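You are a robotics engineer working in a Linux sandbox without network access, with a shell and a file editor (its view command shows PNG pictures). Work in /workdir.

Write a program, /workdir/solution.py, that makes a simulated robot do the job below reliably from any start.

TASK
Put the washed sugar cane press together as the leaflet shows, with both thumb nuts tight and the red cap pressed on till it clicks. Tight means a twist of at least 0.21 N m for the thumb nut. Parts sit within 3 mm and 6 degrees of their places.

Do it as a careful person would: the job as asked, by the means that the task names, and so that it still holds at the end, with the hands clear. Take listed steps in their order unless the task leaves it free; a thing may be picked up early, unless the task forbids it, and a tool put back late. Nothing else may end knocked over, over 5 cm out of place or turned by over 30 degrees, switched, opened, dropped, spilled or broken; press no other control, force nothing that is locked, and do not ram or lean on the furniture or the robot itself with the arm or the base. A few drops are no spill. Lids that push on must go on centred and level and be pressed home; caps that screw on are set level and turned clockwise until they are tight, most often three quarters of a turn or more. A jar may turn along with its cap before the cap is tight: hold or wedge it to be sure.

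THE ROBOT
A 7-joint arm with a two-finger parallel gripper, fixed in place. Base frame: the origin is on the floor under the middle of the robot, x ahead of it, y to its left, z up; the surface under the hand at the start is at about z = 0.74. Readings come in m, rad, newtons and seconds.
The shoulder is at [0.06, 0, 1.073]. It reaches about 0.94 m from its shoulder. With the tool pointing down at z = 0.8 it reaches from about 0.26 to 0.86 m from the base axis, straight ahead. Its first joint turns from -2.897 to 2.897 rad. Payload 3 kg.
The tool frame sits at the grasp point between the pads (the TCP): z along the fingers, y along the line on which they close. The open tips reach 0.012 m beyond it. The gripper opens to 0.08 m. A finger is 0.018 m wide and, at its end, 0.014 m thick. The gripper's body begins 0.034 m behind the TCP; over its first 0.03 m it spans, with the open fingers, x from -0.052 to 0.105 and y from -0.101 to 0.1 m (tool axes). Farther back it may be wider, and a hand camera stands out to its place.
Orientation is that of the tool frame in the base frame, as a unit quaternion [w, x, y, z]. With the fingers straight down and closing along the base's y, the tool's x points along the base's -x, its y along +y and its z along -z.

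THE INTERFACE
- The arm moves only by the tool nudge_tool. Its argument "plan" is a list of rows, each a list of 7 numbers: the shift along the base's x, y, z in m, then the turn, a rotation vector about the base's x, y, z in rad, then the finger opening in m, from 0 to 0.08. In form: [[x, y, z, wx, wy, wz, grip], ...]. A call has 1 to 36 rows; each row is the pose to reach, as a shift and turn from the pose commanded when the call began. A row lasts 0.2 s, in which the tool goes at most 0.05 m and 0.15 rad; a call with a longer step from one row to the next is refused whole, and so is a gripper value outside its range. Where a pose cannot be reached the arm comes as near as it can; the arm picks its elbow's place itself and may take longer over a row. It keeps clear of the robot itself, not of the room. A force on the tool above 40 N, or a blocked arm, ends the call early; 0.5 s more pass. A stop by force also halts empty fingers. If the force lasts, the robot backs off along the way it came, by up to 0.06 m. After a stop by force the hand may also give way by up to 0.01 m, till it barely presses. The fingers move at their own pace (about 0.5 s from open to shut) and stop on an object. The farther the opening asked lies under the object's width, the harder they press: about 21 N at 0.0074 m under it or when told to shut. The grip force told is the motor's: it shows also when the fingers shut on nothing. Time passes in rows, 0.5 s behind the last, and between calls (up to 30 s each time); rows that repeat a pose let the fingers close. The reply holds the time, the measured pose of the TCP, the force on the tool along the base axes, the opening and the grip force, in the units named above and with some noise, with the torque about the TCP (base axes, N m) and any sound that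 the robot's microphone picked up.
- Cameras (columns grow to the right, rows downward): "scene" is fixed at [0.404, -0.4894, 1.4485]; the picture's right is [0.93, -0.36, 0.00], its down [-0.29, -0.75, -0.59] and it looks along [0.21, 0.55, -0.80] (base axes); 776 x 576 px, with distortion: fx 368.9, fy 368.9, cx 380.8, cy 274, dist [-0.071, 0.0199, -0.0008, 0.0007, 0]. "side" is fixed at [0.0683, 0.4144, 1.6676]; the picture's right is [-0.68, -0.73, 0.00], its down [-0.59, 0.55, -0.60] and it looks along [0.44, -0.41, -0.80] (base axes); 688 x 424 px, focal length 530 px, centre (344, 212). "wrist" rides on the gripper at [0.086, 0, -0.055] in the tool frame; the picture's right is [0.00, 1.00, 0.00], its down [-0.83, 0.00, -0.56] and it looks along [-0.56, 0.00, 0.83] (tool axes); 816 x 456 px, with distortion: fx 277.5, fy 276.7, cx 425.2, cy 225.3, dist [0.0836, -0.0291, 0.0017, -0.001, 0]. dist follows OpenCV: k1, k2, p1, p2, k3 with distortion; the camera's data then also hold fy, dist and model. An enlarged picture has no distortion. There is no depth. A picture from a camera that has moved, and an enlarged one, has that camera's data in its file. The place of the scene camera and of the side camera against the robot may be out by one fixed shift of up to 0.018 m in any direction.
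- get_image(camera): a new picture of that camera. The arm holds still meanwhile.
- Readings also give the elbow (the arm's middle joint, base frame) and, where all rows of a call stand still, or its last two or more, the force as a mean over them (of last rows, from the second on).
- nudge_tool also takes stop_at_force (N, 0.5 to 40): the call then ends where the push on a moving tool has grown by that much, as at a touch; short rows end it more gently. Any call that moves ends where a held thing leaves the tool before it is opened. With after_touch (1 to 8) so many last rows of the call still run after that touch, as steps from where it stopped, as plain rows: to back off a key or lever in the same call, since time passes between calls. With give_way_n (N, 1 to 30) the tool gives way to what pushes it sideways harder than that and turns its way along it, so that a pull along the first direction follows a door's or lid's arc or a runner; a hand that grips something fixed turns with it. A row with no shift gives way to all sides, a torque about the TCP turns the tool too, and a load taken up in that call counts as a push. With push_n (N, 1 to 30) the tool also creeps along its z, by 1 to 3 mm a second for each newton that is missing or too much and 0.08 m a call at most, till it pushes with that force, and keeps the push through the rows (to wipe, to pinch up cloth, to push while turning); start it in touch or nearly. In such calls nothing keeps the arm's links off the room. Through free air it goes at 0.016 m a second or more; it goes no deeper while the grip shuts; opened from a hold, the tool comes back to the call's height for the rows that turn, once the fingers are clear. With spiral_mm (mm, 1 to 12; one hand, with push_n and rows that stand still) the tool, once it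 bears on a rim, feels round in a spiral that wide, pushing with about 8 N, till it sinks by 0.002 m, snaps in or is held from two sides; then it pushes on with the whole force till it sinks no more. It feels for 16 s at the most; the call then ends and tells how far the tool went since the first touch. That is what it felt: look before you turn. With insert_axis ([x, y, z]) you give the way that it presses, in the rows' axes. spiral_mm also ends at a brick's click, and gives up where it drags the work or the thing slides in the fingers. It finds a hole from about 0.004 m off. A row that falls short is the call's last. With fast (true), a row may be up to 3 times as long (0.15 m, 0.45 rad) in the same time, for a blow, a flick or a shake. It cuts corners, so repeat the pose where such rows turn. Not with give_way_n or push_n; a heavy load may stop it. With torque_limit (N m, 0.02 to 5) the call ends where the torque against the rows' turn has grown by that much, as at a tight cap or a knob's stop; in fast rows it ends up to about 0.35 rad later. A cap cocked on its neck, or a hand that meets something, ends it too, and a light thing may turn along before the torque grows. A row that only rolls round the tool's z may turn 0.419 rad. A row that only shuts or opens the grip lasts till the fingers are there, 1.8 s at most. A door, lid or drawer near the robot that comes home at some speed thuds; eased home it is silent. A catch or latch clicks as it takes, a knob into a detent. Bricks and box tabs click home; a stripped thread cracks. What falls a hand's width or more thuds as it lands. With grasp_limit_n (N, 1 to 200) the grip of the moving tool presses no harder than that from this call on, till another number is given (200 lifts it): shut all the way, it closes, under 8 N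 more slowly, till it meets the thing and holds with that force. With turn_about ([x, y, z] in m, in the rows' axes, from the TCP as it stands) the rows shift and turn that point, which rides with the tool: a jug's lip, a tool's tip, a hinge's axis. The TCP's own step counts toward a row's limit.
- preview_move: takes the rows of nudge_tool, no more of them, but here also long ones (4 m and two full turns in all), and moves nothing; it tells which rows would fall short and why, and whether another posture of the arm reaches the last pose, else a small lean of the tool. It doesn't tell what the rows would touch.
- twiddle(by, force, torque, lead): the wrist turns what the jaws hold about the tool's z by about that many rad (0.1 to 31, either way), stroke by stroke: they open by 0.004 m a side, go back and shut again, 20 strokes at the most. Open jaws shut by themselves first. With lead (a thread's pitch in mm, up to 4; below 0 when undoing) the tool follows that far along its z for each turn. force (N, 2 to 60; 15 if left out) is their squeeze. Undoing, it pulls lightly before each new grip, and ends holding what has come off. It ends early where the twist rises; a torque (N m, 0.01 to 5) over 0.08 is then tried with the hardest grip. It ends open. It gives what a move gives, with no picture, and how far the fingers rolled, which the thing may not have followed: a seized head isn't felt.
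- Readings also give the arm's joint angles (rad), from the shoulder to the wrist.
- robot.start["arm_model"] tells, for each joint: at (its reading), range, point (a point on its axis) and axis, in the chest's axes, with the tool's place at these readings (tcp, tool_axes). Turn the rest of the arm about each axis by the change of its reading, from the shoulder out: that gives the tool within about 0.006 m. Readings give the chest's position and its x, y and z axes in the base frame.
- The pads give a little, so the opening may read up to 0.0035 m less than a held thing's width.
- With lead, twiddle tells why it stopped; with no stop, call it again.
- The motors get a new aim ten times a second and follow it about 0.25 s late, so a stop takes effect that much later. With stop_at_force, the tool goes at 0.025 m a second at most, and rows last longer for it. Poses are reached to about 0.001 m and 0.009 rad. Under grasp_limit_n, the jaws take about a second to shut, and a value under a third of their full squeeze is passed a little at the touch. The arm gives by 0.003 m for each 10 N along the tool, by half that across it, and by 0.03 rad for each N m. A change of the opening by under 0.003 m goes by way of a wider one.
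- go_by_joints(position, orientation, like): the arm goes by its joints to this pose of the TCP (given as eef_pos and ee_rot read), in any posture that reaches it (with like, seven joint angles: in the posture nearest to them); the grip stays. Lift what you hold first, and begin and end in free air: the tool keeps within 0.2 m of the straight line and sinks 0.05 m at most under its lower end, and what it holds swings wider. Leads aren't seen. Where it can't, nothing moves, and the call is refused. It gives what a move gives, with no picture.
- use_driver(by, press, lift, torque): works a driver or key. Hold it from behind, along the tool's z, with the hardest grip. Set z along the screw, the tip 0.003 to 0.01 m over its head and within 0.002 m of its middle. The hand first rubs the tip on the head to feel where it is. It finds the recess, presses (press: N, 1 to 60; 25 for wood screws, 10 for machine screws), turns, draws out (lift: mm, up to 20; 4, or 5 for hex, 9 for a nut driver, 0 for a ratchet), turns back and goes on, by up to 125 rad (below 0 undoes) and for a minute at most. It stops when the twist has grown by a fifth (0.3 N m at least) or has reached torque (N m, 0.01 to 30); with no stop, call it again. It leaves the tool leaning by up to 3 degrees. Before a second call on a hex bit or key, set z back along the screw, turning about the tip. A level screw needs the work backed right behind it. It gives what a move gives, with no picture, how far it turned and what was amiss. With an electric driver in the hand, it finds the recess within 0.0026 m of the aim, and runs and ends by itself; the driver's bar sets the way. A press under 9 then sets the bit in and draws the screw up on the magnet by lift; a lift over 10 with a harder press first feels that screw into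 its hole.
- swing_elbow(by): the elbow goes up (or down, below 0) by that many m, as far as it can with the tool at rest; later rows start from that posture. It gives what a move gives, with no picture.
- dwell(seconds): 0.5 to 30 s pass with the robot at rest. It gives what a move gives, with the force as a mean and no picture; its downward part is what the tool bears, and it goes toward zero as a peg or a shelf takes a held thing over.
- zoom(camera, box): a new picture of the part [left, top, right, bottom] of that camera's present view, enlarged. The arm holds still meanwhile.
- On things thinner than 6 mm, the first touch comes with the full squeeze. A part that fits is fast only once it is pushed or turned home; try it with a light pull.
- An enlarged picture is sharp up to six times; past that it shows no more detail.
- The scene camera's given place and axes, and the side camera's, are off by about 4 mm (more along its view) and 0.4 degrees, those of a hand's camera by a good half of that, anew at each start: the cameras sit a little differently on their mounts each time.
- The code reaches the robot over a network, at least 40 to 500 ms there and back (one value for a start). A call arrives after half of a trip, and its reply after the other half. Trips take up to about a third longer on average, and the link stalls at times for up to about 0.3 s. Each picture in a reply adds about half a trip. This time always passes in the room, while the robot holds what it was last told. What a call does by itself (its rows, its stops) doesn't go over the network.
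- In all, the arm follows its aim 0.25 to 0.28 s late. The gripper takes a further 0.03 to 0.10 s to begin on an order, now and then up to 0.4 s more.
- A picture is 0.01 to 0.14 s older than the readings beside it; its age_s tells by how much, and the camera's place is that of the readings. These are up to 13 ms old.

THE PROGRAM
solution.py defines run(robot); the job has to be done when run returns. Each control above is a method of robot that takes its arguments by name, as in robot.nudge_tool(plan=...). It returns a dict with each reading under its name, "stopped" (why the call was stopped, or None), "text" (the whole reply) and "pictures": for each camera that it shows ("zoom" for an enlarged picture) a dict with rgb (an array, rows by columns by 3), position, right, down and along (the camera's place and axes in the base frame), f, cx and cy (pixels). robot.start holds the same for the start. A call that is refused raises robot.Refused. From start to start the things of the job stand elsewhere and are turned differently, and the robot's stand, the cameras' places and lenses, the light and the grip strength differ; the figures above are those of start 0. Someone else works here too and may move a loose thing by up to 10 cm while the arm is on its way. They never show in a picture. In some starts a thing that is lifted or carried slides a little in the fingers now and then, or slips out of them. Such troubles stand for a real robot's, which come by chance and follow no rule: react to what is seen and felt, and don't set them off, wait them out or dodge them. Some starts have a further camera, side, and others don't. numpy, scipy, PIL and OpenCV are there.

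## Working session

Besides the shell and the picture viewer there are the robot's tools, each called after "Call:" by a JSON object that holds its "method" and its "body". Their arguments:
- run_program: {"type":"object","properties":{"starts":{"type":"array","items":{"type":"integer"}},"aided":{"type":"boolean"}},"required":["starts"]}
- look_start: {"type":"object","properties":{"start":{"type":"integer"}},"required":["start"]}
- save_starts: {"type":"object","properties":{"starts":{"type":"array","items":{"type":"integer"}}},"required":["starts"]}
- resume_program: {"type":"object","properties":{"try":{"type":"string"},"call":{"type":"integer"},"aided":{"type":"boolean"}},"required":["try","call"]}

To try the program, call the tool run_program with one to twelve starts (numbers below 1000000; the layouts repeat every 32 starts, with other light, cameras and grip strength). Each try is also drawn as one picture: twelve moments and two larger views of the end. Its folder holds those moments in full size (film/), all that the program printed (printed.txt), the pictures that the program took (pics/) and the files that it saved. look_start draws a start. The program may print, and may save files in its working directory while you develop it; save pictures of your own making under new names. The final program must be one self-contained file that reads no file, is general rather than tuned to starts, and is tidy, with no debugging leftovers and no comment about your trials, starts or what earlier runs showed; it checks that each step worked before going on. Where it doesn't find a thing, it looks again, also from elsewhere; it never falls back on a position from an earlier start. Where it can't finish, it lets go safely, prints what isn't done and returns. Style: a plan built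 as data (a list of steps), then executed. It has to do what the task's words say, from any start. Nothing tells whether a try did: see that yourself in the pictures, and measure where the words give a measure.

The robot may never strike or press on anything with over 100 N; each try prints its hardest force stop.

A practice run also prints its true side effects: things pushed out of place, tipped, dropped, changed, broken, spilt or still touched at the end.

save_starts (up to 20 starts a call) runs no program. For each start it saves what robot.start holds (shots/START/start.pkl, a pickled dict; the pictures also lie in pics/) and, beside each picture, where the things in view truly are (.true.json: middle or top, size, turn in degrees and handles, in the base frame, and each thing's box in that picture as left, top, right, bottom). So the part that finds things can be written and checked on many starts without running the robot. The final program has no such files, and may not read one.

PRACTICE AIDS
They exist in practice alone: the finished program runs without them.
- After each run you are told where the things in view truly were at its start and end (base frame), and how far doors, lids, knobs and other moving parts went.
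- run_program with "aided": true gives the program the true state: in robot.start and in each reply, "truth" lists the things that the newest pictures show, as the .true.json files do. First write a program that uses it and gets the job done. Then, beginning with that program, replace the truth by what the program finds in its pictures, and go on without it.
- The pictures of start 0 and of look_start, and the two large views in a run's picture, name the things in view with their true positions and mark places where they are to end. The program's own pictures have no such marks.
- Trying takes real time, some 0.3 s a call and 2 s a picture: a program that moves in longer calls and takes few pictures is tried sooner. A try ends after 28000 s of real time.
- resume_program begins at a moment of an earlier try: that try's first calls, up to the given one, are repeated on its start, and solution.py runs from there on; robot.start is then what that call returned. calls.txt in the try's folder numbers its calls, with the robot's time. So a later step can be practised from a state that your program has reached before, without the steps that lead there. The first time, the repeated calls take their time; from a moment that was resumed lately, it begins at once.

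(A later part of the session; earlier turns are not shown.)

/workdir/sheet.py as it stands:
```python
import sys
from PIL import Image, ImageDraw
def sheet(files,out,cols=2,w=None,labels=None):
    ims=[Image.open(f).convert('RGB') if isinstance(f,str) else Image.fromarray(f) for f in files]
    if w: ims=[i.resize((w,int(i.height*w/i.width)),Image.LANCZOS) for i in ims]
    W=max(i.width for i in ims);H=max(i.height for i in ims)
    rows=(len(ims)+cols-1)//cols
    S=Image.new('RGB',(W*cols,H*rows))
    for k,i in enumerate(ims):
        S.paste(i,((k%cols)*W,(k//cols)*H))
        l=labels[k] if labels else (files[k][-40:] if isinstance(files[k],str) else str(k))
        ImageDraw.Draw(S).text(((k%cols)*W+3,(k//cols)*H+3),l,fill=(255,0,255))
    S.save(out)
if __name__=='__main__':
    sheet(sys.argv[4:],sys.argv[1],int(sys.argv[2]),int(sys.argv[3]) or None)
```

```bash
cd /workdir && cat src/p1_geometry.py
```

```text
"""Put the sugar cane press together as its leaflet shows.

The job is the list PLAN. Every part is found with the hand camera, measured again in the
fingers, set in its seat under force control and checked there before the next one is taken.

Lengths are in mm and angles in rad; z counts from the table top. A pose is a 4 x 4 matrix.
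"""
from collections import Counter
from contextlib import contextmanager, suppress
from dataclasses import dataclass, field
from functools import cache, cached_property, reduce
from itertools import chain, islice, product

import cv2
import numpy as np
from numpy.linalg import inv, norm
from scipy.spatial import KDTree
from scipy.spatial.transform import Rotation

DEG = np.pi / 180
TABLE = np.array([0.0, 0.0, 740.0])
SHOULDER = np.array([60.0, 0.0, 333.0])


class Trouble(Exception):
    """A step went wrong in a way that another attempt may mend."""


# ---------------------------------------------------------------- poses

def pose(place=(0, 0, 0), axes=None):
    matrix = np.eye(4)
    matrix[:3, 3] = place
    if axes is not None:
        matrix[:3, :3] = axes
    return matrix


def shift(x=0.0, y=0.0, z=0.0):
    return pose((x, y, z))


def turn(x=0.0, y=0.0, z=0.0):
    return pose(axes=cv2.Rodrigues(np.array([x, y, z], float))[0])


def twist(six):
    return shift(*six[:3]) @ turn(*six[3:])


def upright(x, y, yaw=0.0, z=0.0):
    return shift(x, y, z) @ turn(z=yaw)


def above(place, height):
    return shift(z=height) @ place


def carry(matrix, points):
    """The points, moved by one pose or by each of a stack of poses."""
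    return points @ np.swapaxes(matrix[..., :3, :3], -1, -2) + matrix[..., None, :3, 3]


def turn_between(start, end):
    return Rotation.from_matrix(end[:3, :3] @ start[:3, :3].T).as_rotvec()


def heading(vector):
    return np.arctan2(vector[1], vector[0])


def wrap(angle, period=2 * np.pi):
    return (angle + period / 2) % period - period / 2


def tilt(matrix):
    return np.arccos(np.clip(matrix[2, 2], -1, 1))


def apart(one, other):
    """The distance of two poses in plan view."""
    return norm(one[:2, 3] - other[:2, 3])


def unit(vectors):
    return vectors / (norm(vectors, axis=-1, keepdims=True) + 1e-12)


# ---------------------------------------------------------------- shapes

def line(start, end, step=1.5):
    """Points along an edge, each followed by the edge's direction."""
    start, end = np.array(start, float), np.array(end, float)
    count = max(1, round(norm(end - start) / step))
    points = start + np.outer((np.arange(count) + 0.5) / count, end - start)
    return np.hstack([points, np.tile(unit(end - start), (count, 1))])


def loop(corners, z, step=1.5):
    corners = [(x, y, z) for x, y in corners]
    return np.vstack([line(a, b, step) for a, b in zip(corners, corners[1:] + corners[:1])])


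def ring(radius, z, x=0.0, y=0.0):
    angle = np.linspace(0, 2 * np.pi, int(np.clip(4 * radius, 24, 72)), endpoint=False)
    cos, sin = np.cos(angle), np.sin(angle)
    return np.column_stack([x + radius * cos, y + radius * sin, z + 0 * cos, -sin, cos, 0 * cos])


def rectangle(x0, x1, y0, y1):
    return [(x0, y0), (x1, y0), (x1, y1), (x0, y1)]


def hexagon(flats, phase=0.0):
    angles = phase + np.arange(6) * 60 * DEG
    return [(flats / 3 ** 0.5 * np.cos(a), flats / 3 ** 0.5 * np.sin(a)) for a in angles]


def teeth(flank, z):
    """The flanks and tips of the twelve teeth of a gear, from the corners of one flank."""
    corners = [(x, y, z) for x, y in flank] + [(x, -y, z) for x, y in flank[::-1]]
    tooth = np.vstack([line(a, b, 2) for a, b in zip(corners, corners[1:])])
    return np.vstack([(tooth.reshape(-1, 3) @ turn(z=k * 30 * DEG)[:3, :3]).reshape(-1, 6)
                      for k in range(12)])


def rod(radius, bottom, top, x=0.0, y=0.0):
    """A solid is (x, y, half length, half width, rounding radius, bottom, top)."""
    return (x, y, 0, 0, radius, bottom, top)


def slab(x0, x1, y0, y1, bottom, top):
    return ((x0 + x1) / 2, (y0 + y1) / 2, (x1 - x0) / 2, (y1 - y0) / 2, 0, bottom, top)


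def beside(solid, x, y):
    """How far points lie outside a solid's outline in plan view (below 0: inside)."""
    u, v = abs(x - solid[0]) - solid[2], abs(y - solid[1]) - solid[3]
    return np.hypot(np.maximum(u, 0), np.maximum(v, 0)) + np.minimum(np.maximum(u, v), 0) - solid[4]


def outside(solid, points):
    """How far points lie outside a solid (below 0: inside)."""
    u = beside(solid, points[..., 0], points[..., 1])
    v = np.maximum(solid[5] - points[..., 2], points[..., 2] - solid[6])
    return np.hypot(np.maximum(u, 0), np.maximum(v, 0)) + np.minimum(np.maximum(u, v), 0)


def lowest(solids, place):
    """The height of the lowest corner of these solids."""
    x, y, long, wide, radius, bottom, top = np.array(solids).T
    up = place[2, :3]
    return place[2, 3] + np.min(x * up[0] + y * up[1] - long * abs(up[0]) - wide * abs(up[1])
                                - radius * norm(up[:2]) + np.minimum(bottom * up[2], top * up[2]))


def surface(solid):
    """Points spread over a solid's faces."""
    x, y, long, wide, radius, bottom, top = solid
    step = max(4.5, max(long, wide) / 14)
    axes = [np.linspace(-half, half, int(2 * half / step) + 2)
            for half in (long + radius, wide + radius, (top - bottom) / 2)]
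    cube = np.stack(np.meshgrid(*axes, indexing="ij"), axis=-1)
    shell = np.ones(cube.shape[:3], bool)
    shell[1:-1, 1:-1, 1:-1] = False
    points = cube[shell]
    if radius:
        points[:, :2] = unit(points[:, :2]) * abs(points[:, :2]).max(axis=1, keepdims=True)
    return points + (x, y, (top + bottom) / 2)


def hidden(points, eye, solids, skin):
    """Which points the solids, made thinner by skin, hide from the eye."""
    steps = np.cumsum(np.linspace(0.8, 6, 24))
    rays = points[:, None] + unit(eye - points)[:, None] * steps[:, None]
    covered = np.zeros(len(points), bool)
    for solid in solids:
        level = (rays[..., 2] > solid[5] + skin / 3) & (rays[..., 2] < solid[6] - skin)
        covered |= (level & (beside(solid, rays[..., 0], rays[..., 1]) < -skin)).any(axis=1)
    return covered


@dataclass
class Shape:
    """What a kind of thing looks like, how much room it takes and how it is gripped."""
    solids: list
    edges: list = field(default_factory=list)
    smooth: tuple = ()        # the solids whose round sides show as outlines
    period: float = 0.0       # the turn after which it looks the same; 0 if it is round
    swing: float = np.pi      # how far it may be turned against the press
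    tint: str = "steel"
    level: float = 10.0       # the height at which it shows that tint best
    patches: tuple = ()       # if it has several tints: each of them, with points that show it
    least: float = 0.43       # the share of its edges that a close look has to bear out
    rests: tuple = (np.eye(4),)               # the usual ways for it to lie on the table, upright first
    topple: float = 180.0     # how far from these it may come to lie after a fall, in degrees
    twins: tuple = ()         # turns after which only a close look tells it from how it was
    steady: float = 15.0      # the tilt from which it still falls back on its foot, in degrees
    stations: tuple = ()      # where it is gripped: the grasp point and the width there, the usual one first
    spins: tuple = tuple(range(0, 360, 10))   # the hand's headings that suit it, in degrees

    @cached_property
    def height(self):
        return max(solid[6] for solid in self.solids)

    @cached_property
    def round(self):
        return self.period < 1

    @cached_property
    def cloud(self):
        return np.vstack([surface(solid) for solid in self.solids])

    @cached_property
    def middle(self):
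        return (self.cloud.min(axis=0) + self.cloud.max(axis=0)) / 2

    @cached_property
    def size(self):
        return norm(self.cloud - self.middle, axis=1).max()

    @cached_property
    def probes(self):
        """Its tints, each with a few points inside it that show it."""
        inside = 0.8 * (self.cloud[::len(self.cloud) // 12] - self.middle) + self.middle
        return [(tint, points[:, :3]) for tint, points in self.patches] or [(self.tint, inside)]

    @cached_property
    def core(self):
        """The part of it that a close look takes in."""
        return self.cloud[abs(self.cloud[:, 0]) < 45]

    def outline(self, eye):
        """The edges in sight of an eye, all in the thing's own frame."""
        found = list(self.edges)
        for x, y, _, _, radius, bottom, top in (self.solids[i] for i in self.smooth):
            away = eye[:2] - (x, y)
            if norm(away) > 2 * radius:
                for side in (1, -1):
                    angle = heading(away) + side * np.arccos(radius / norm(away))
                    foot = (x + radius * np.cos(angle), y + radius * np.sin(angle))
                    found.append(line((*foot, bottom + 1), (*foot, top - 1)))
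        found = np.vstack(found)
        return found[~hidden(found[:, :3], eye, self.solids, 1.1)]


def come_to_rest(shape, place, floor=0.0):
    """Where a thing that is a little tilted comes to stand or lie."""
    axis, middle = place[:3, 2], place @ shift(*shape.middle)
    level = unit(axis * ((0, 0, 1) if abs(axis[2]) > 0.7 else (1, 1, 0)))
    place = pose(middle[:3, 3], turn(*np.cross(axis, level))[:3, :3] @ place[:3, :3]) @ shift(*-shape.middle)
    return above(place, floor - lowest(shape.solids, place))


def block(long, wide, high, **more):
    corners = rectangle(-long / 2, long / 2, -wide / 2, wide / 2)
    edges = [loop(corners, 0, 8), loop(corners, high, 8), *(line((*at, 0), (*at, high), 8) for at in corners)]
    return Shape([slab(-long / 2, long / 2, -wide / 2, wide / 2, 0, high)], edges, period=180 * DEG, **more)


def fingers(opening):
    """The hand is described in the tool's frame."""
    half = opening / 2
    sections = (9, 14, -5, 12), (9.5, 16.5, -9, -5), (10, 19.5, -14, -9), (10.5, 26, -34, -14)
    return [slab(-wide, wide, *sorted((side * half, side * (half + thick))), back, tip)
            for side in (1, -1) for wide, thick, back, tip in sections]


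MOUNT = pose((85.65, 0, -54.55), np.array([[0, 1, 0], [-0.8269, 0, -0.5623], [-0.5623, 0, 0.8269]]).T)
PALM = [slab(-23, 23, -102, 101, -50, -34), slab(-32, 32, -103, 103, -105, -50), slab(-52, -30, -19, 19, -97, -42),
        slab(66, 112, -15, 15, -86, -45), slab(30, 66, -15, 15, -105, -66), rod(52, -250, -105)]


def hex_shaft(top):
    return [loop(hexagon(9.0), top, 0.8), loop(hexagon(11.0), top - 1, 0.8),
            *(line((x, y, 87), (x, y, top - 2), 2) for x, y in hexagon(11.0))]


FRONT, LEFT, RIGHT = (-16.1, 0.0), (16.3, 36.0), (16.3, -36.0)
SOCKETS = (FRONT, LEFT, RIGHT)
POSTS = ((0.0, 88.0), (0.0, -88.0))
DRAIN = (-70.0, 0.0)
TRAY = (-99.5, 48.5, -109.5, 109.5)
FLOOR = 40.0
ROLLER_SOLIDS = [rod(7, 0, 18.5), rod(22.3, 18.5, 73.5), rod(7, 73.5, 85.5)]
ROLLER_EDGES = [ring(6.5, 0.5), ring(22, 19), ring(21.8, 73.3)]
BARREL = ((0, 0, 48, 45), (0, 0, 65, 45), (0, 0, 32, 45))
ROLLER_RESTS = (np.eye(4), shift(-46, 0, 22.3) @ turn(y=90 * DEG))

SHAPES = {
    "press": Shape(
        [slab(*TRAY, 0, FLOOR), rod(23, 40, 51, *DRAIN), slab(-124.5, -99, -5.5, 5.5, 0, 32),
         *(slab(x - 2.5, x + 2.5, *TRAY[2:], 40, 47) for x in (-97, 46)),
         *(slab(*TRAY[:2], y - 2.5, y + 2.5, 40, 47) for y in (-107, 107)),
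         slab(-90, -66, -129, 129, 0, 9), slab(16, 40, -129, 129, 0, 9),
         *(rod(16, 40, 56, *at) for at in SOCKETS), *(rod(8, 40, 121, *at) for at in POSTS),
         *(rod(4, 121, 142.5, *at) for at in POSTS)],
        [*(ring(radius, 56.5, *at) for at in SOCKETS for radius in (11.2, 15.0)),
         ring(18.3, 51.5, *DRAIN), ring(21.9, 51.5, *DRAIN)], period=360 * DEG),
    "leaflet": Shape(
        [slab(0, 306, -210, 210, -4, 0)], [loop(rectangle(0, 306, -210, 210), 0, 8)],
        period=360 * DEG, swing=36 * DEG, level=0, rests=(turn(y=-60 * DEG),)),
    "carton": block(130, 200, 170, tint="gold", level=0),
    "holder": block(70, 240, 21, tint="gold", level=18),
    "strainer": Shape(
        [rod(17, 0, 9), rod(20.9, 9, 22.3)], [ring(20.9, 22.3), ring(19.65, 22.3), ring(20.9, 9), ring(17, 0)],
        smooth=(0, 1), level=18, stations=((0, 0, 24.5, 42), (0, 0, 17, 42), (0, 0, 11, 42))),
    "bushing": Shape(
        [rod(9.8, 0, 14), rod(14, 14, 22)],
        [ring(14, 22), ring(8.25, 22), ring(14, 14), ring(9.8, 1), ring(7.25, 0)],
        smooth=(0, 1), tint="gold", level=17, stations=((0, 0, 27.5, 28), (0, 0, 17, 28), (0, 0, 3, 19.6))),
    "short roller": Shape(
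        [*ROLLER_SOLIDS, rod(6.2, 85.5, 107)], [*ROLLER_EDGES, ring(5.3, 106.6)], smooth=(0, 1, 2, 3),
        level=70, rests=ROLLER_RESTS, steady=0, stations=((0, 0, 99, 11), *BARREL)),
    "long roller": Shape(
        [*ROLLER_SOLIDS, rod(6.2, 85.5, 115), rod(4, 115, 125)], [*ROLLER_EDGES, ring(3.5, 124.6)],
        smooth=(0, 1, 2, 3, 4), level=70, rests=ROLLER_RESTS, steady=0, stations=((0, 0, 102, 11), *BARREL)),
    "short shaft": Shape([rod(6.2, 85.5, 107)], hex_shaft(107), period=60 * DEG),
    "long shaft": Shape([rod(6.2, 85.5, 115), rod(4.6, 115, 125)],
                        [*hex_shaft(115), ring(3.5, 124.6)], period=60 * DEG),
    "plate": Shape(
        [slab(-29, 29, -105, 105, 0, 12)],
        [loop(rectangle(-29, 29, -105, 105), 12, 4), *(ring(7.62, 12, *at) for at in SOCKETS),
         *(ring(4.72, 12, *at) for at in POSTS)],
        period=360 * DEG, tint="green", least=0.6, topple=26, steady=0,
        stations=tuple((0, y, 17, 58) for y in (0, 15, -15, 30, -30)), spins=(90, 270)),
    "nut": Shape(
        [rod(14, 0, 12)],
        [ring(13.35, 12), ring(14.05, 11.2), ring(4.35, 12), ring(14.05, 0), ring(5.4, 0), ring(4.35, 0.8)],
        smooth=(0,), tint="gold", twins=(shift(z=12) @ turn(x=np.pi),),
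        stations=((0, 0, 14, 28), (0, 0, 6, 28), (0, 0, -2, 28))),
    "gear": Shape(
        [rod(27.3, 0, 14)],
        [teeth([(19, 2.4), (22.7, 2.2), (26.9, 0.85)], 13.3), teeth([(19, 1.6), (22.7, 1.4), (25.9, 0.3)], 14),
         loop(hexagon(11.7), 13, 1), loop(hexagon(13.7), 14, 1)],
        period=30 * DEG, tint="dark", topple=70, twins=(turn(z=30 * DEG),),
        stations=((0, 0, 14, 53),), spins=tuple(range(15, 360, 30))),
    "crank": Shape(
        [rod(14, 0, 14), slab(12, 105, -7.6, 7.6, 3, 11), rod(11, 16, 59, x=96), rod(8.5, 11, 62, x=96)],
        [ring(13.45, 14), ring(14.25, 13.2), ring(14.25, 0.8),
         loop(hexagon(11.9, 30 * DEG), 13, 1), loop(hexagon(13.9, 30 * DEG), 14, 1),
         *(line((15, y, z), (104, y, z), 2) for y in (7.6, -7.6) for z in (3.3, 10.7))],
        smooth=(0, 2), period=360 * DEG, tint="green", least=0.5, topple=20, steady=10,
        patches=(("green", line((-8, 0, 7), (84, 0, 7), 12)), ("gold", line((96, 0, 26), (96, 0, 58), 8))),
        rests=(np.eye(4), shift(z=14) @ turn(x=90 * DEG), shift(z=14) @ turn(x=-90 * DEG)),
        stations=((0, 0, 14, 28), (96, 0, 45, 21)), spins=(0, 10, -10, 20, -20, 160, 200, 90, 270)),
    "cap": Shape(
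        [rod(11.9, 0, 16.3)], [ring(8.9, 16.3), ring(11.9, 13.3), ring(11.9, 0), ring(4, 0)],
        smooth=(0,), tint="red", stations=((0, 0, 14, 24), (0, 0, 8, 24), (0, 0, 3, 24))),
}
TIPS = {
    "short roller": Shape([rod(5.9, 100, 107)], [ring(5.3, 106.6)]),
    "long roller": Shape([rod(5.9, 104, 115), rod(4, 115, 125)], [ring(3.5, 124.6), ring(5.3, 114.6)], smooth=(0, 1)),
}


@dataclass(eq=False)
class Thing:
    kind: str
    place: np.ndarray
    fixed: bool = False       # the press, and every part once it sits in its seat
    measured: bool = False    # seen from near by since it last moved

    @property
    def shape(self):
        return SHAPES[self.kind]

    @property
    def cloud(self):
        return carry(self.place, self.shape.cloud)

    @property
    def middle(self):
        return carry(self.place, self.shape.middle[None])[0]

    def distance(self, points):
        local = carry(inv(self.place), points)
        return np.min([outside(solid, local) for solid in self.shape.solids], axis=0)
```

```bash
cd /workdir && cat st.py; ls runs/027_start162 runs/027_start175 | grep -v fit | tr '\n' ' '; for s in 162 163 171 175; do echo "== $s"; grep -n "TROUBLE\|SLIP\|DROP\|drop" runs/027_start$s/log.txt | cut -c1-170 | head -24; done
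```

```text
from t10 import *
def state(run,s,n=None):
    fs=sorted(glob.glob(f'runs/{run}_start{s}/survey*.pkl'),key=lambda f:int(f.split('survey')[1][:-4])); d=pickle.load(open(fs[-1] if n is None else fs[n-1],'rb'))
    return [Thing(*t) for t in d['things']],d['press']
def why(room,tool,op): return [(t.kind,round(Room([t]).near(fingers(op),tool)),round(Room([t]).near(PALM,tool)),round(Room([t]).clearance(tool,op))) for t in room.things if Room([t]).clearance(tool,op)<3]
runs/027_start162: calls.txt film film.png hunt1.jpg hunt1.pkl hunt10.jpg hunt10.pkl hunt11.jpg hunt11.pkl hunt12.jpg hunt12.pkl hunt13.jpg hunt13.pkl hunt14.jpg hunt14.pkl hunt15.jpg hunt15.pkl hunt16.jpg hunt16.pkl hunt17.jpg hunt17.pkl hunt18.jpg hunt18.pkl hunt19.jpg hunt19.pkl hunt2.jpg hunt2.pkl hunt20.jpg hunt20.pkl hunt21.jpg hunt21.pkl hunt22.jpg hunt22.pkl hunt23.jpg hunt23.pkl hunt24.jpg hunt24.pkl hunt25.jpg hunt25.pkl hunt26.jpg hunt26.pkl hunt27.jpg hunt27.pkl hunt28.jpg hunt28.pkl hunt29.jpg hunt29.pkl hunt3.jpg hunt3.pkl hunt30.jpg hunt30.pkl hunt31.jpg hunt31.pkl hunt32.jpg hunt32.pkl hunt33.jpg hunt33.pkl hunt34.jpg hunt34.pkl hunt35.jpg hunt35.pkl hunt36.jpg hunt36.pkl hunt37.jpg hunt37.pkl hunt38.jpg hunt38.pkl hunt39.jpg hunt39.pkl hunt4.jpg hunt4.pkl hunt40.jpg hunt40.pkl hunt41.jpg hunt41.pkl hunt5.jpg hunt5.pkl hunt6.jpg hunt6.pkl hunt7.jpg hunt7.pkl hunt8.jpg hunt8.pkl hunt9.jpg hunt9.pkl log.txt pics printed.txt solution.py state00.pkl state01.pkl state02.pkl state03.pkl survey1.pkl survey10.pkl survey11.pkl survey2.pkl survey3.pkl survey4.pkl survey5.pkl survey6.pkl survey7.pkl survey8.pkl survey9.pkl trouble10_scene.jpg trouble10_wrist.jpg trouble11_scene.jpg trouble11_wrist.jpg trouble1_scene.jpg trouble1_wrist.jpg trouble2_scene.jpg trouble2_wrist.jpg trouble3_scene.jpg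 trouble3_wrist.jpg trouble4_scene.jpg trouble4_wrist.jpg trouble5_scene.jpg trouble5_wrist.jpg trouble6_scene.jpg trouble6_wrist.jpg trouble7_scene.jpg trouble7_wrist.jpg trouble8_scene.jpg trouble8_wrist.jpg trouble9_scene.jpg trouble9_wrist.jpg  runs/027_start175: calls.txt film film.png hunt1.jpg hunt1.pkl hunt10.jpg hunt10.pkl hunt11.jpg hunt11.pkl hunt12.jpg hunt12.pkl hunt13.jpg hunt13.pkl hunt14.jpg hunt14.pkl hunt15.jpg hunt15.pkl hunt16.jpg hunt16.pkl hunt17.jpg hunt17.pkl hunt18.jpg hunt18.pkl hunt19.jpg hunt19.pkl hunt2.jpg hunt2.pkl hunt20.jpg hunt20.pkl hunt21.jpg hunt21.pkl hunt22.jpg hunt22.pkl hunt23.jpg hunt23.pkl hunt24.jpg hunt24.pkl hunt25.jpg hunt25.pkl hunt26.jpg hunt26.pkl hunt27.jpg hunt27.pkl hunt28.jpg hunt28.pkl hunt29.jpg hunt29.pkl hunt3.jpg hunt3.pkl hunt30.jpg hunt30.pkl hunt31.jpg hunt31.pkl hunt32.jpg hunt32.pkl hunt33.jpg hunt33.pkl hunt34.jpg hunt34.pkl hunt35.jpg hunt35.pkl hunt36.jpg hunt36.pkl hunt37.jpg hunt37.pkl hunt38.jpg hunt38.pkl hunt39.jpg hunt39.pkl hunt4.jpg hunt4.pkl hunt40.jpg hunt40.pkl hunt5.jpg hunt5.pkl hunt6.jpg hunt6.pkl hunt7.jpg hunt7.pkl hunt8.jpg hunt8.pkl hunt9.jpg hunt9.pkl log.txt pics printed.txt solution.py state00.pkl state01.pkl state02.pkl state03.pkl state04.pkl state05.pkl survey1.pkl survey10.pkl survey11.pkl survey2.pkl survey3.pkl survey4.pkl survey5.pkl survey6.pkl survey7.pkl survey8.pkl survey9.pkl trouble10_scene.jpg trouble10_wrist.jpg trouble11_scene.jpg trouble11_wrist.jpg trouble1_scene.jpg trouble1_wrist.jpg trouble2_scene.jpg trouble2_wrist.jpg trouble3_scene.jpg trouble3_wrist.jpg trouble4_scene.jpg trouble4_wrist.jpg trouble5_scene.jpg trouble5_wrist.jpg trouble6_scene.jpg trouble6_wrist.jpg trouble7_scene.jpg trouble7_wrist.jpg trouble8_scene.jpg trouble8_wrist.jpg trouble9_scene.jpg trouble9_wrist.jpg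 == 162
2:DROPS {5, 15}
136:DROP bushing 10 16 [15.61, -36.22, 151.2]
137:TROUBLE the bushing slipped out of the fingers
177:TROUBLE the fingers did not close on the bushing
217:TROUBLE no bushing was found
258:TROUBLE no bushing was found
295:TROUBLE no bushing was found
333:TROUBLE no bushing was found
366:TROUBLE no bushing was found
405:TROUBLE no bushing was found
432:TROUBLE no bushing was found
470:TROUBLE no bushing was found
503:TROUBLE no bushing was found
== 163
2:DROPS {11, 4}
65:TROUBLE the fingers did not close on the bushing
151:DROP bushing 11 15 [10.3, -201.2, 45.01]
152:TROUBLE the bushing slipped out of the fingers
335:DROP plate 9 17 [-21.63, 66.07, 196.35]
336:TROUBLE the plate slipped out of the fingers
365:TROUBLE the hand finds no way to grip the plate
393:TROUBLE the hand finds no way to grip the plate
425:TROUBLE the hand finds no way to grip the plate
456:TROUBLE the hand finds no way to grip the plate
486:TROUBLE the hand finds no way to grip the plate
520:TROUBLE the hand finds no way to grip the plate
554:TROUBLE the hand finds no way to grip the plate
584:TROUBLE the hand finds no way to grip the plate
== 171
2:DROPS {6, 14}
197:DROP short roller 11 29 [-52.6, 145.73, 66.4]
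198:TROUBLE the short roller slipped out of the fingers
433:DROP nut 8 16 [-45.73, -18.69, 184.1]
434:TROUBLE the nut slipped out of the fingers
462:TROUBLE the hand finds no way to grip the nut
491:TROUBLE the fingers met something on their way down to the nut
513:TROUBLE the hand finds no way to grip the nut
535:TROUBLE the hand finds no way to grip the nut
559:TROUBLE the hand finds no way to grip the nut
586:TROUBLE the fingers met something on their way down to the nut
618:TROUBLE the fingers did not close on the nut
646:TROUBLE the fingers met something on their way down to the nut
666:TROUBLE the hand finds no way to grip the nut
== 175
2:DROPS {17, 6}
195:DROP short roller 15 19 [-27.41, 393.35, 66.02]
196:TROUBLE the short roller slipped out of the fingers
231:TROUBLE the hand finds no way to grip the short roller
266:TROUBLE the hand finds no way to grip the short roller
302:TROUBLE the hand finds no way to grip the short roller
339:TROUBLE the hand finds no way to grip the short roller
378:TROUBLE the hand finds no way to grip the short roller
416:TROUBLE the hand finds no way to grip the short roller
453:TROUBLE the hand finds no way to grip the short roller
488:TROUBLE the hand finds no way to grip the short roller
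526:TROUBLE the hand finds no way to grip the short roller
561:TROUBLE the hand finds no way to grip the short roller
```

```bash
cd /workdir && sed -n 136,180p runs/027_start162/log.txt | cut -c1-200; python3 sheet.py tmp/a.png 2 776 runs/027_start162/trouble2_scene.jpg runs/027_start163/trouble3_scene.jpg runs/027_start171/trouble3_scene.jpg runs/027_start175/trouble3_scene.jpg
```

```text
DROP bushing 10 16 [15.61, -36.22, 151.2]
TROUBLE the bushing slipped out of the fingers
   skew [-0.21, -0.36, 0.02]
   #105 t251 nu 1 (526.4 191.6 210.6 roll 87.5 lean -0.5,0.2) w0.3 G23 F-0,0,-0.2 T-0.03,-0.02,-0.01 q0.2,0.2,-1.5 
   #106 t257 nu 25 (440.0 248.9 288.4 roll -64.1 lean 1.9,0.9) w80.0 F0,0,0.0 T-0.03,0.01,0.00 q0.2,0.4,1.0 
   skew [-0.25, -0.21, -0.18]
   #108 t262 nu 18 (452.7 195.7 288.4 roll 32.4 lean -1.0,1.2) w80.0 F0,-1,-0.6 T0.01,0.02,-0.01 q0.3,0.1,-0.6 
   #110 t266 nu 18 (506.0 209.0 288.6 roll 124.0 lean -1.2,-1.1) w80.0 F-1,0,0.6 T0.01,0.01,0.00 q0.4,0.0,-2.1 
  hunt1 bushing 0.50 (519.9 93.1 22.4 yaw 5.1 tilt 144.6) bushing 0.50 (520.7 93.0 22.0 yaw 5.1 tilt 144.5)
  hunt2 nut 0.01 (524.5 257.9 71.6 yaw -14.2 tilt 60.0) nut 0.00 (526.8 265.0 53.4 yaw -0.4 tilt 2.1)
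   #112 t288 nu 25 (377.6 -111.8 318.2 roll 44.4 lean -11.1,11.3) w80.0 F-0,-1,0.3 T0.01,0.02,-0.01 q-0.2,-0.1,-0.6 
   skew [-0.02, -0.07, 0.29]
   #114 t292 nu 14 (378.4 148.0 319.0 roll 0.1 lean 0.2,15.8) w80.0 F0,-0,-0.1 T0.01,0.01,-0.02 q0.1,0.3,-0.1 
   #116 t296 nu 14 (379.4 408.3 318.5 roll -27.3 lean 7.2,14.0) w80.0 F-0,0,0.3 T-0.01,-0.02,0.03 q0.3,0.6,0.4 
   skew [0.25, -0.2, 0.3]
   #118 t297 sw by=0.2 (379.3 408.3 318.5 roll -27.3 lean 7.3,14.0) w80.0 F0,0,-0.4 T0.03,-0.03,-0.02 q0.3,0.6,0.4 out of reach, approached as far as the arm can: row 1
   #119 t301 nu 13 (339.9 650.2 315.4 roll -41.9 lean 5.5,5.9) w80.0 F0,-0,0.0 T0.01,0.01,0.01 q0.8,0.6,0.9 
   #121 t302 sw by=0.2 (340.1 650.1 315.7 roll -41.9 lean 5.4,5.9) w80.0 F0,1,-0.3 T0.02,0.01,0.04 q0.9,0.4,0.8 out of reach, approached as far as the arm can: row 1
   #122 t305 nu 11 (509.5 631.3 304.9 roll -29.7 lean -0.2,-0.1) w80.0 F1,0,-0.6 T-0.01,-0.01,-0.02 q0.8,0.3,0.6 
   #124 t309 nu 13 (588.2 408.0 317.8 roll -12.9 lean 3.5,15.2) w80.0 F0,-1,-1.0 T0.06,0.01,0.00 q0.4,0.3,0.3 
   #126 t313 nu 14 (588.5 148.7 319.2 roll 9.1 lean -2.7,15.9) w80.0 F0,-0,-0.2 T-0.01,-0.01,0.01 q0.1,0.2,-0.1 
   skew [-0.4, -0.18, 0.05]
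   #128 t317 nu 14 (588.2 -112.2 317.9 roll 37.0 lean -9.6,12.4) w80.0 F0,-1,-0.4 T-0.04,0.01,-0.01 q-0.1,-0.0,-0.5 
   skew [-0.43, 0.03, 0.27]
  found carton 839,-221; leaflet 699,130 L; holder 539,529; plate 442,468; crank 381,321; gear 354,120; gear 452,-170; gear 578,-116; cap 728,-116; bushing 919,502; nut 428,28; nut 523,81; short r 660
   #130 t352 nu 23 (767.0 411.2 258.3 roll 26.9 lean 4.1,-8.3) w80.0 F1,-0,-0.3 T0.03,-0.04,-0.02 q0.4,0.3,-0.4 
   skew [-0.34, -0.02, 0.09]
   #132 t356 nu 10 (770.7 414.2 252.0 roll 0.2 lean 0.2,-9.1) w80.0 F0,-0,-1.4 T-0.02,0.00,-0.04 q0.5,0.2,0.0 
   skew [-0.46, 0.09, -0.13]
   #134 t358 nu 9 (772.5 415.6 214.6 roll -21.0 lean -3.5,-8.5) w80.0 F1,1,0.2 T0.02,0.00,0.01 q0.5,0.1,0.4 
   skew [-0.26, -0.13, -0.21]
  hunt3 bushing 0.29 (915.5 496.8 14.8 yaw -88.0 tilt 123.3) bushing 0.29 (911.6 496.1 18.9 yaw -91.3 tilt 126.3)
  hunt4 nut 0.39 (918.8 534.9 -7.1 yaw 3.1 tilt 51.0) nut 0.34 (919.7 498.5 18.0 yaw -64.2 tilt 136.9)
 grip bushing (520.6 90.0 25.8 roll 92.4 lean 14.7,-1.0) [0.8, 4.53, -0.86] 37.6 7.26 (599.0 29.1 14.0 yaw -70.0 tilt 90.0)
   #136 t372 nu 21 (521.5 89.3 146.0 roll 92.3 lean 14.8,-1.0) w37.9 F-0,-1,-0.7 T0.03,-0.01,0.00 q-0.3,0.5,-2.0 
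   #137 t373 nu 1 (521.5 89.3 146.2 roll 92.3 lean 14.8,-1.0) w37.9 F0,0,0.0 T0.00,-0.05,0.01 q-0.3,0.5,-2.0 
   #138 t378 nu 4 stop_=8 (520.8 89.1 47.4 roll 92.3 lean 14.8,-1.0) w37.9 F-0,0,-0.3 T-0.01,0.01,0.02 q-0.3,0.4,-2.0 
   #139 t379 nu 2 (521.1 90.1 47.4 roll 92.2 lean 14.8,-1.1) w37.9 F-0,-0,0.5 T0.01,0.02,0.00 q-0.3,0.4,-2.0 
   #140 t381 nu 6 stop_=6 (521.7 90.9 25.7 roll 92.1 lean 14.8,-1.1) w37.9 F1,1,-0.6 T-0.01,0.00,-0.01 q-0.3,0.4,-2.0 
   #141 t383 nu 3 (521.6 90.9 25.7 roll 92.1 lean 14.8,-1.1) w0.0 G25 F-0,-1,-0.3 T0.01,-0.01,0.02 q-0.3,0.4,-2.0 
   #142 t384 nu 3 (521.6 90.9 25.7 roll 92.1 lean 14.8,-1.1) w37.8 F0,-0,0.1 T0.01,0.05,-0.03 q-0.3,0.4,-2.0 
TROUBLE the fingers did not close on the bushing
   skew [-0.27, -0.35, -0.02]
   #145 t386 nu 4 (520.7 89.2 210.5 roll 92.2 lean 14.8,-1.2) w37.8 F1,1,0.5 T0.00,-0.02,0.00 q-0.4,0.5,-2.0 
   #146 t388 sw by=0.2 (520.9 89.2 210.3 roll 92.4 lean 14.8,-1.0) w37.8 F0,0,0.2 T0.00,0.02,-0.02 q-0.4,0.5,-2.0 out of reach, approached as far as the arm can: row 1
```

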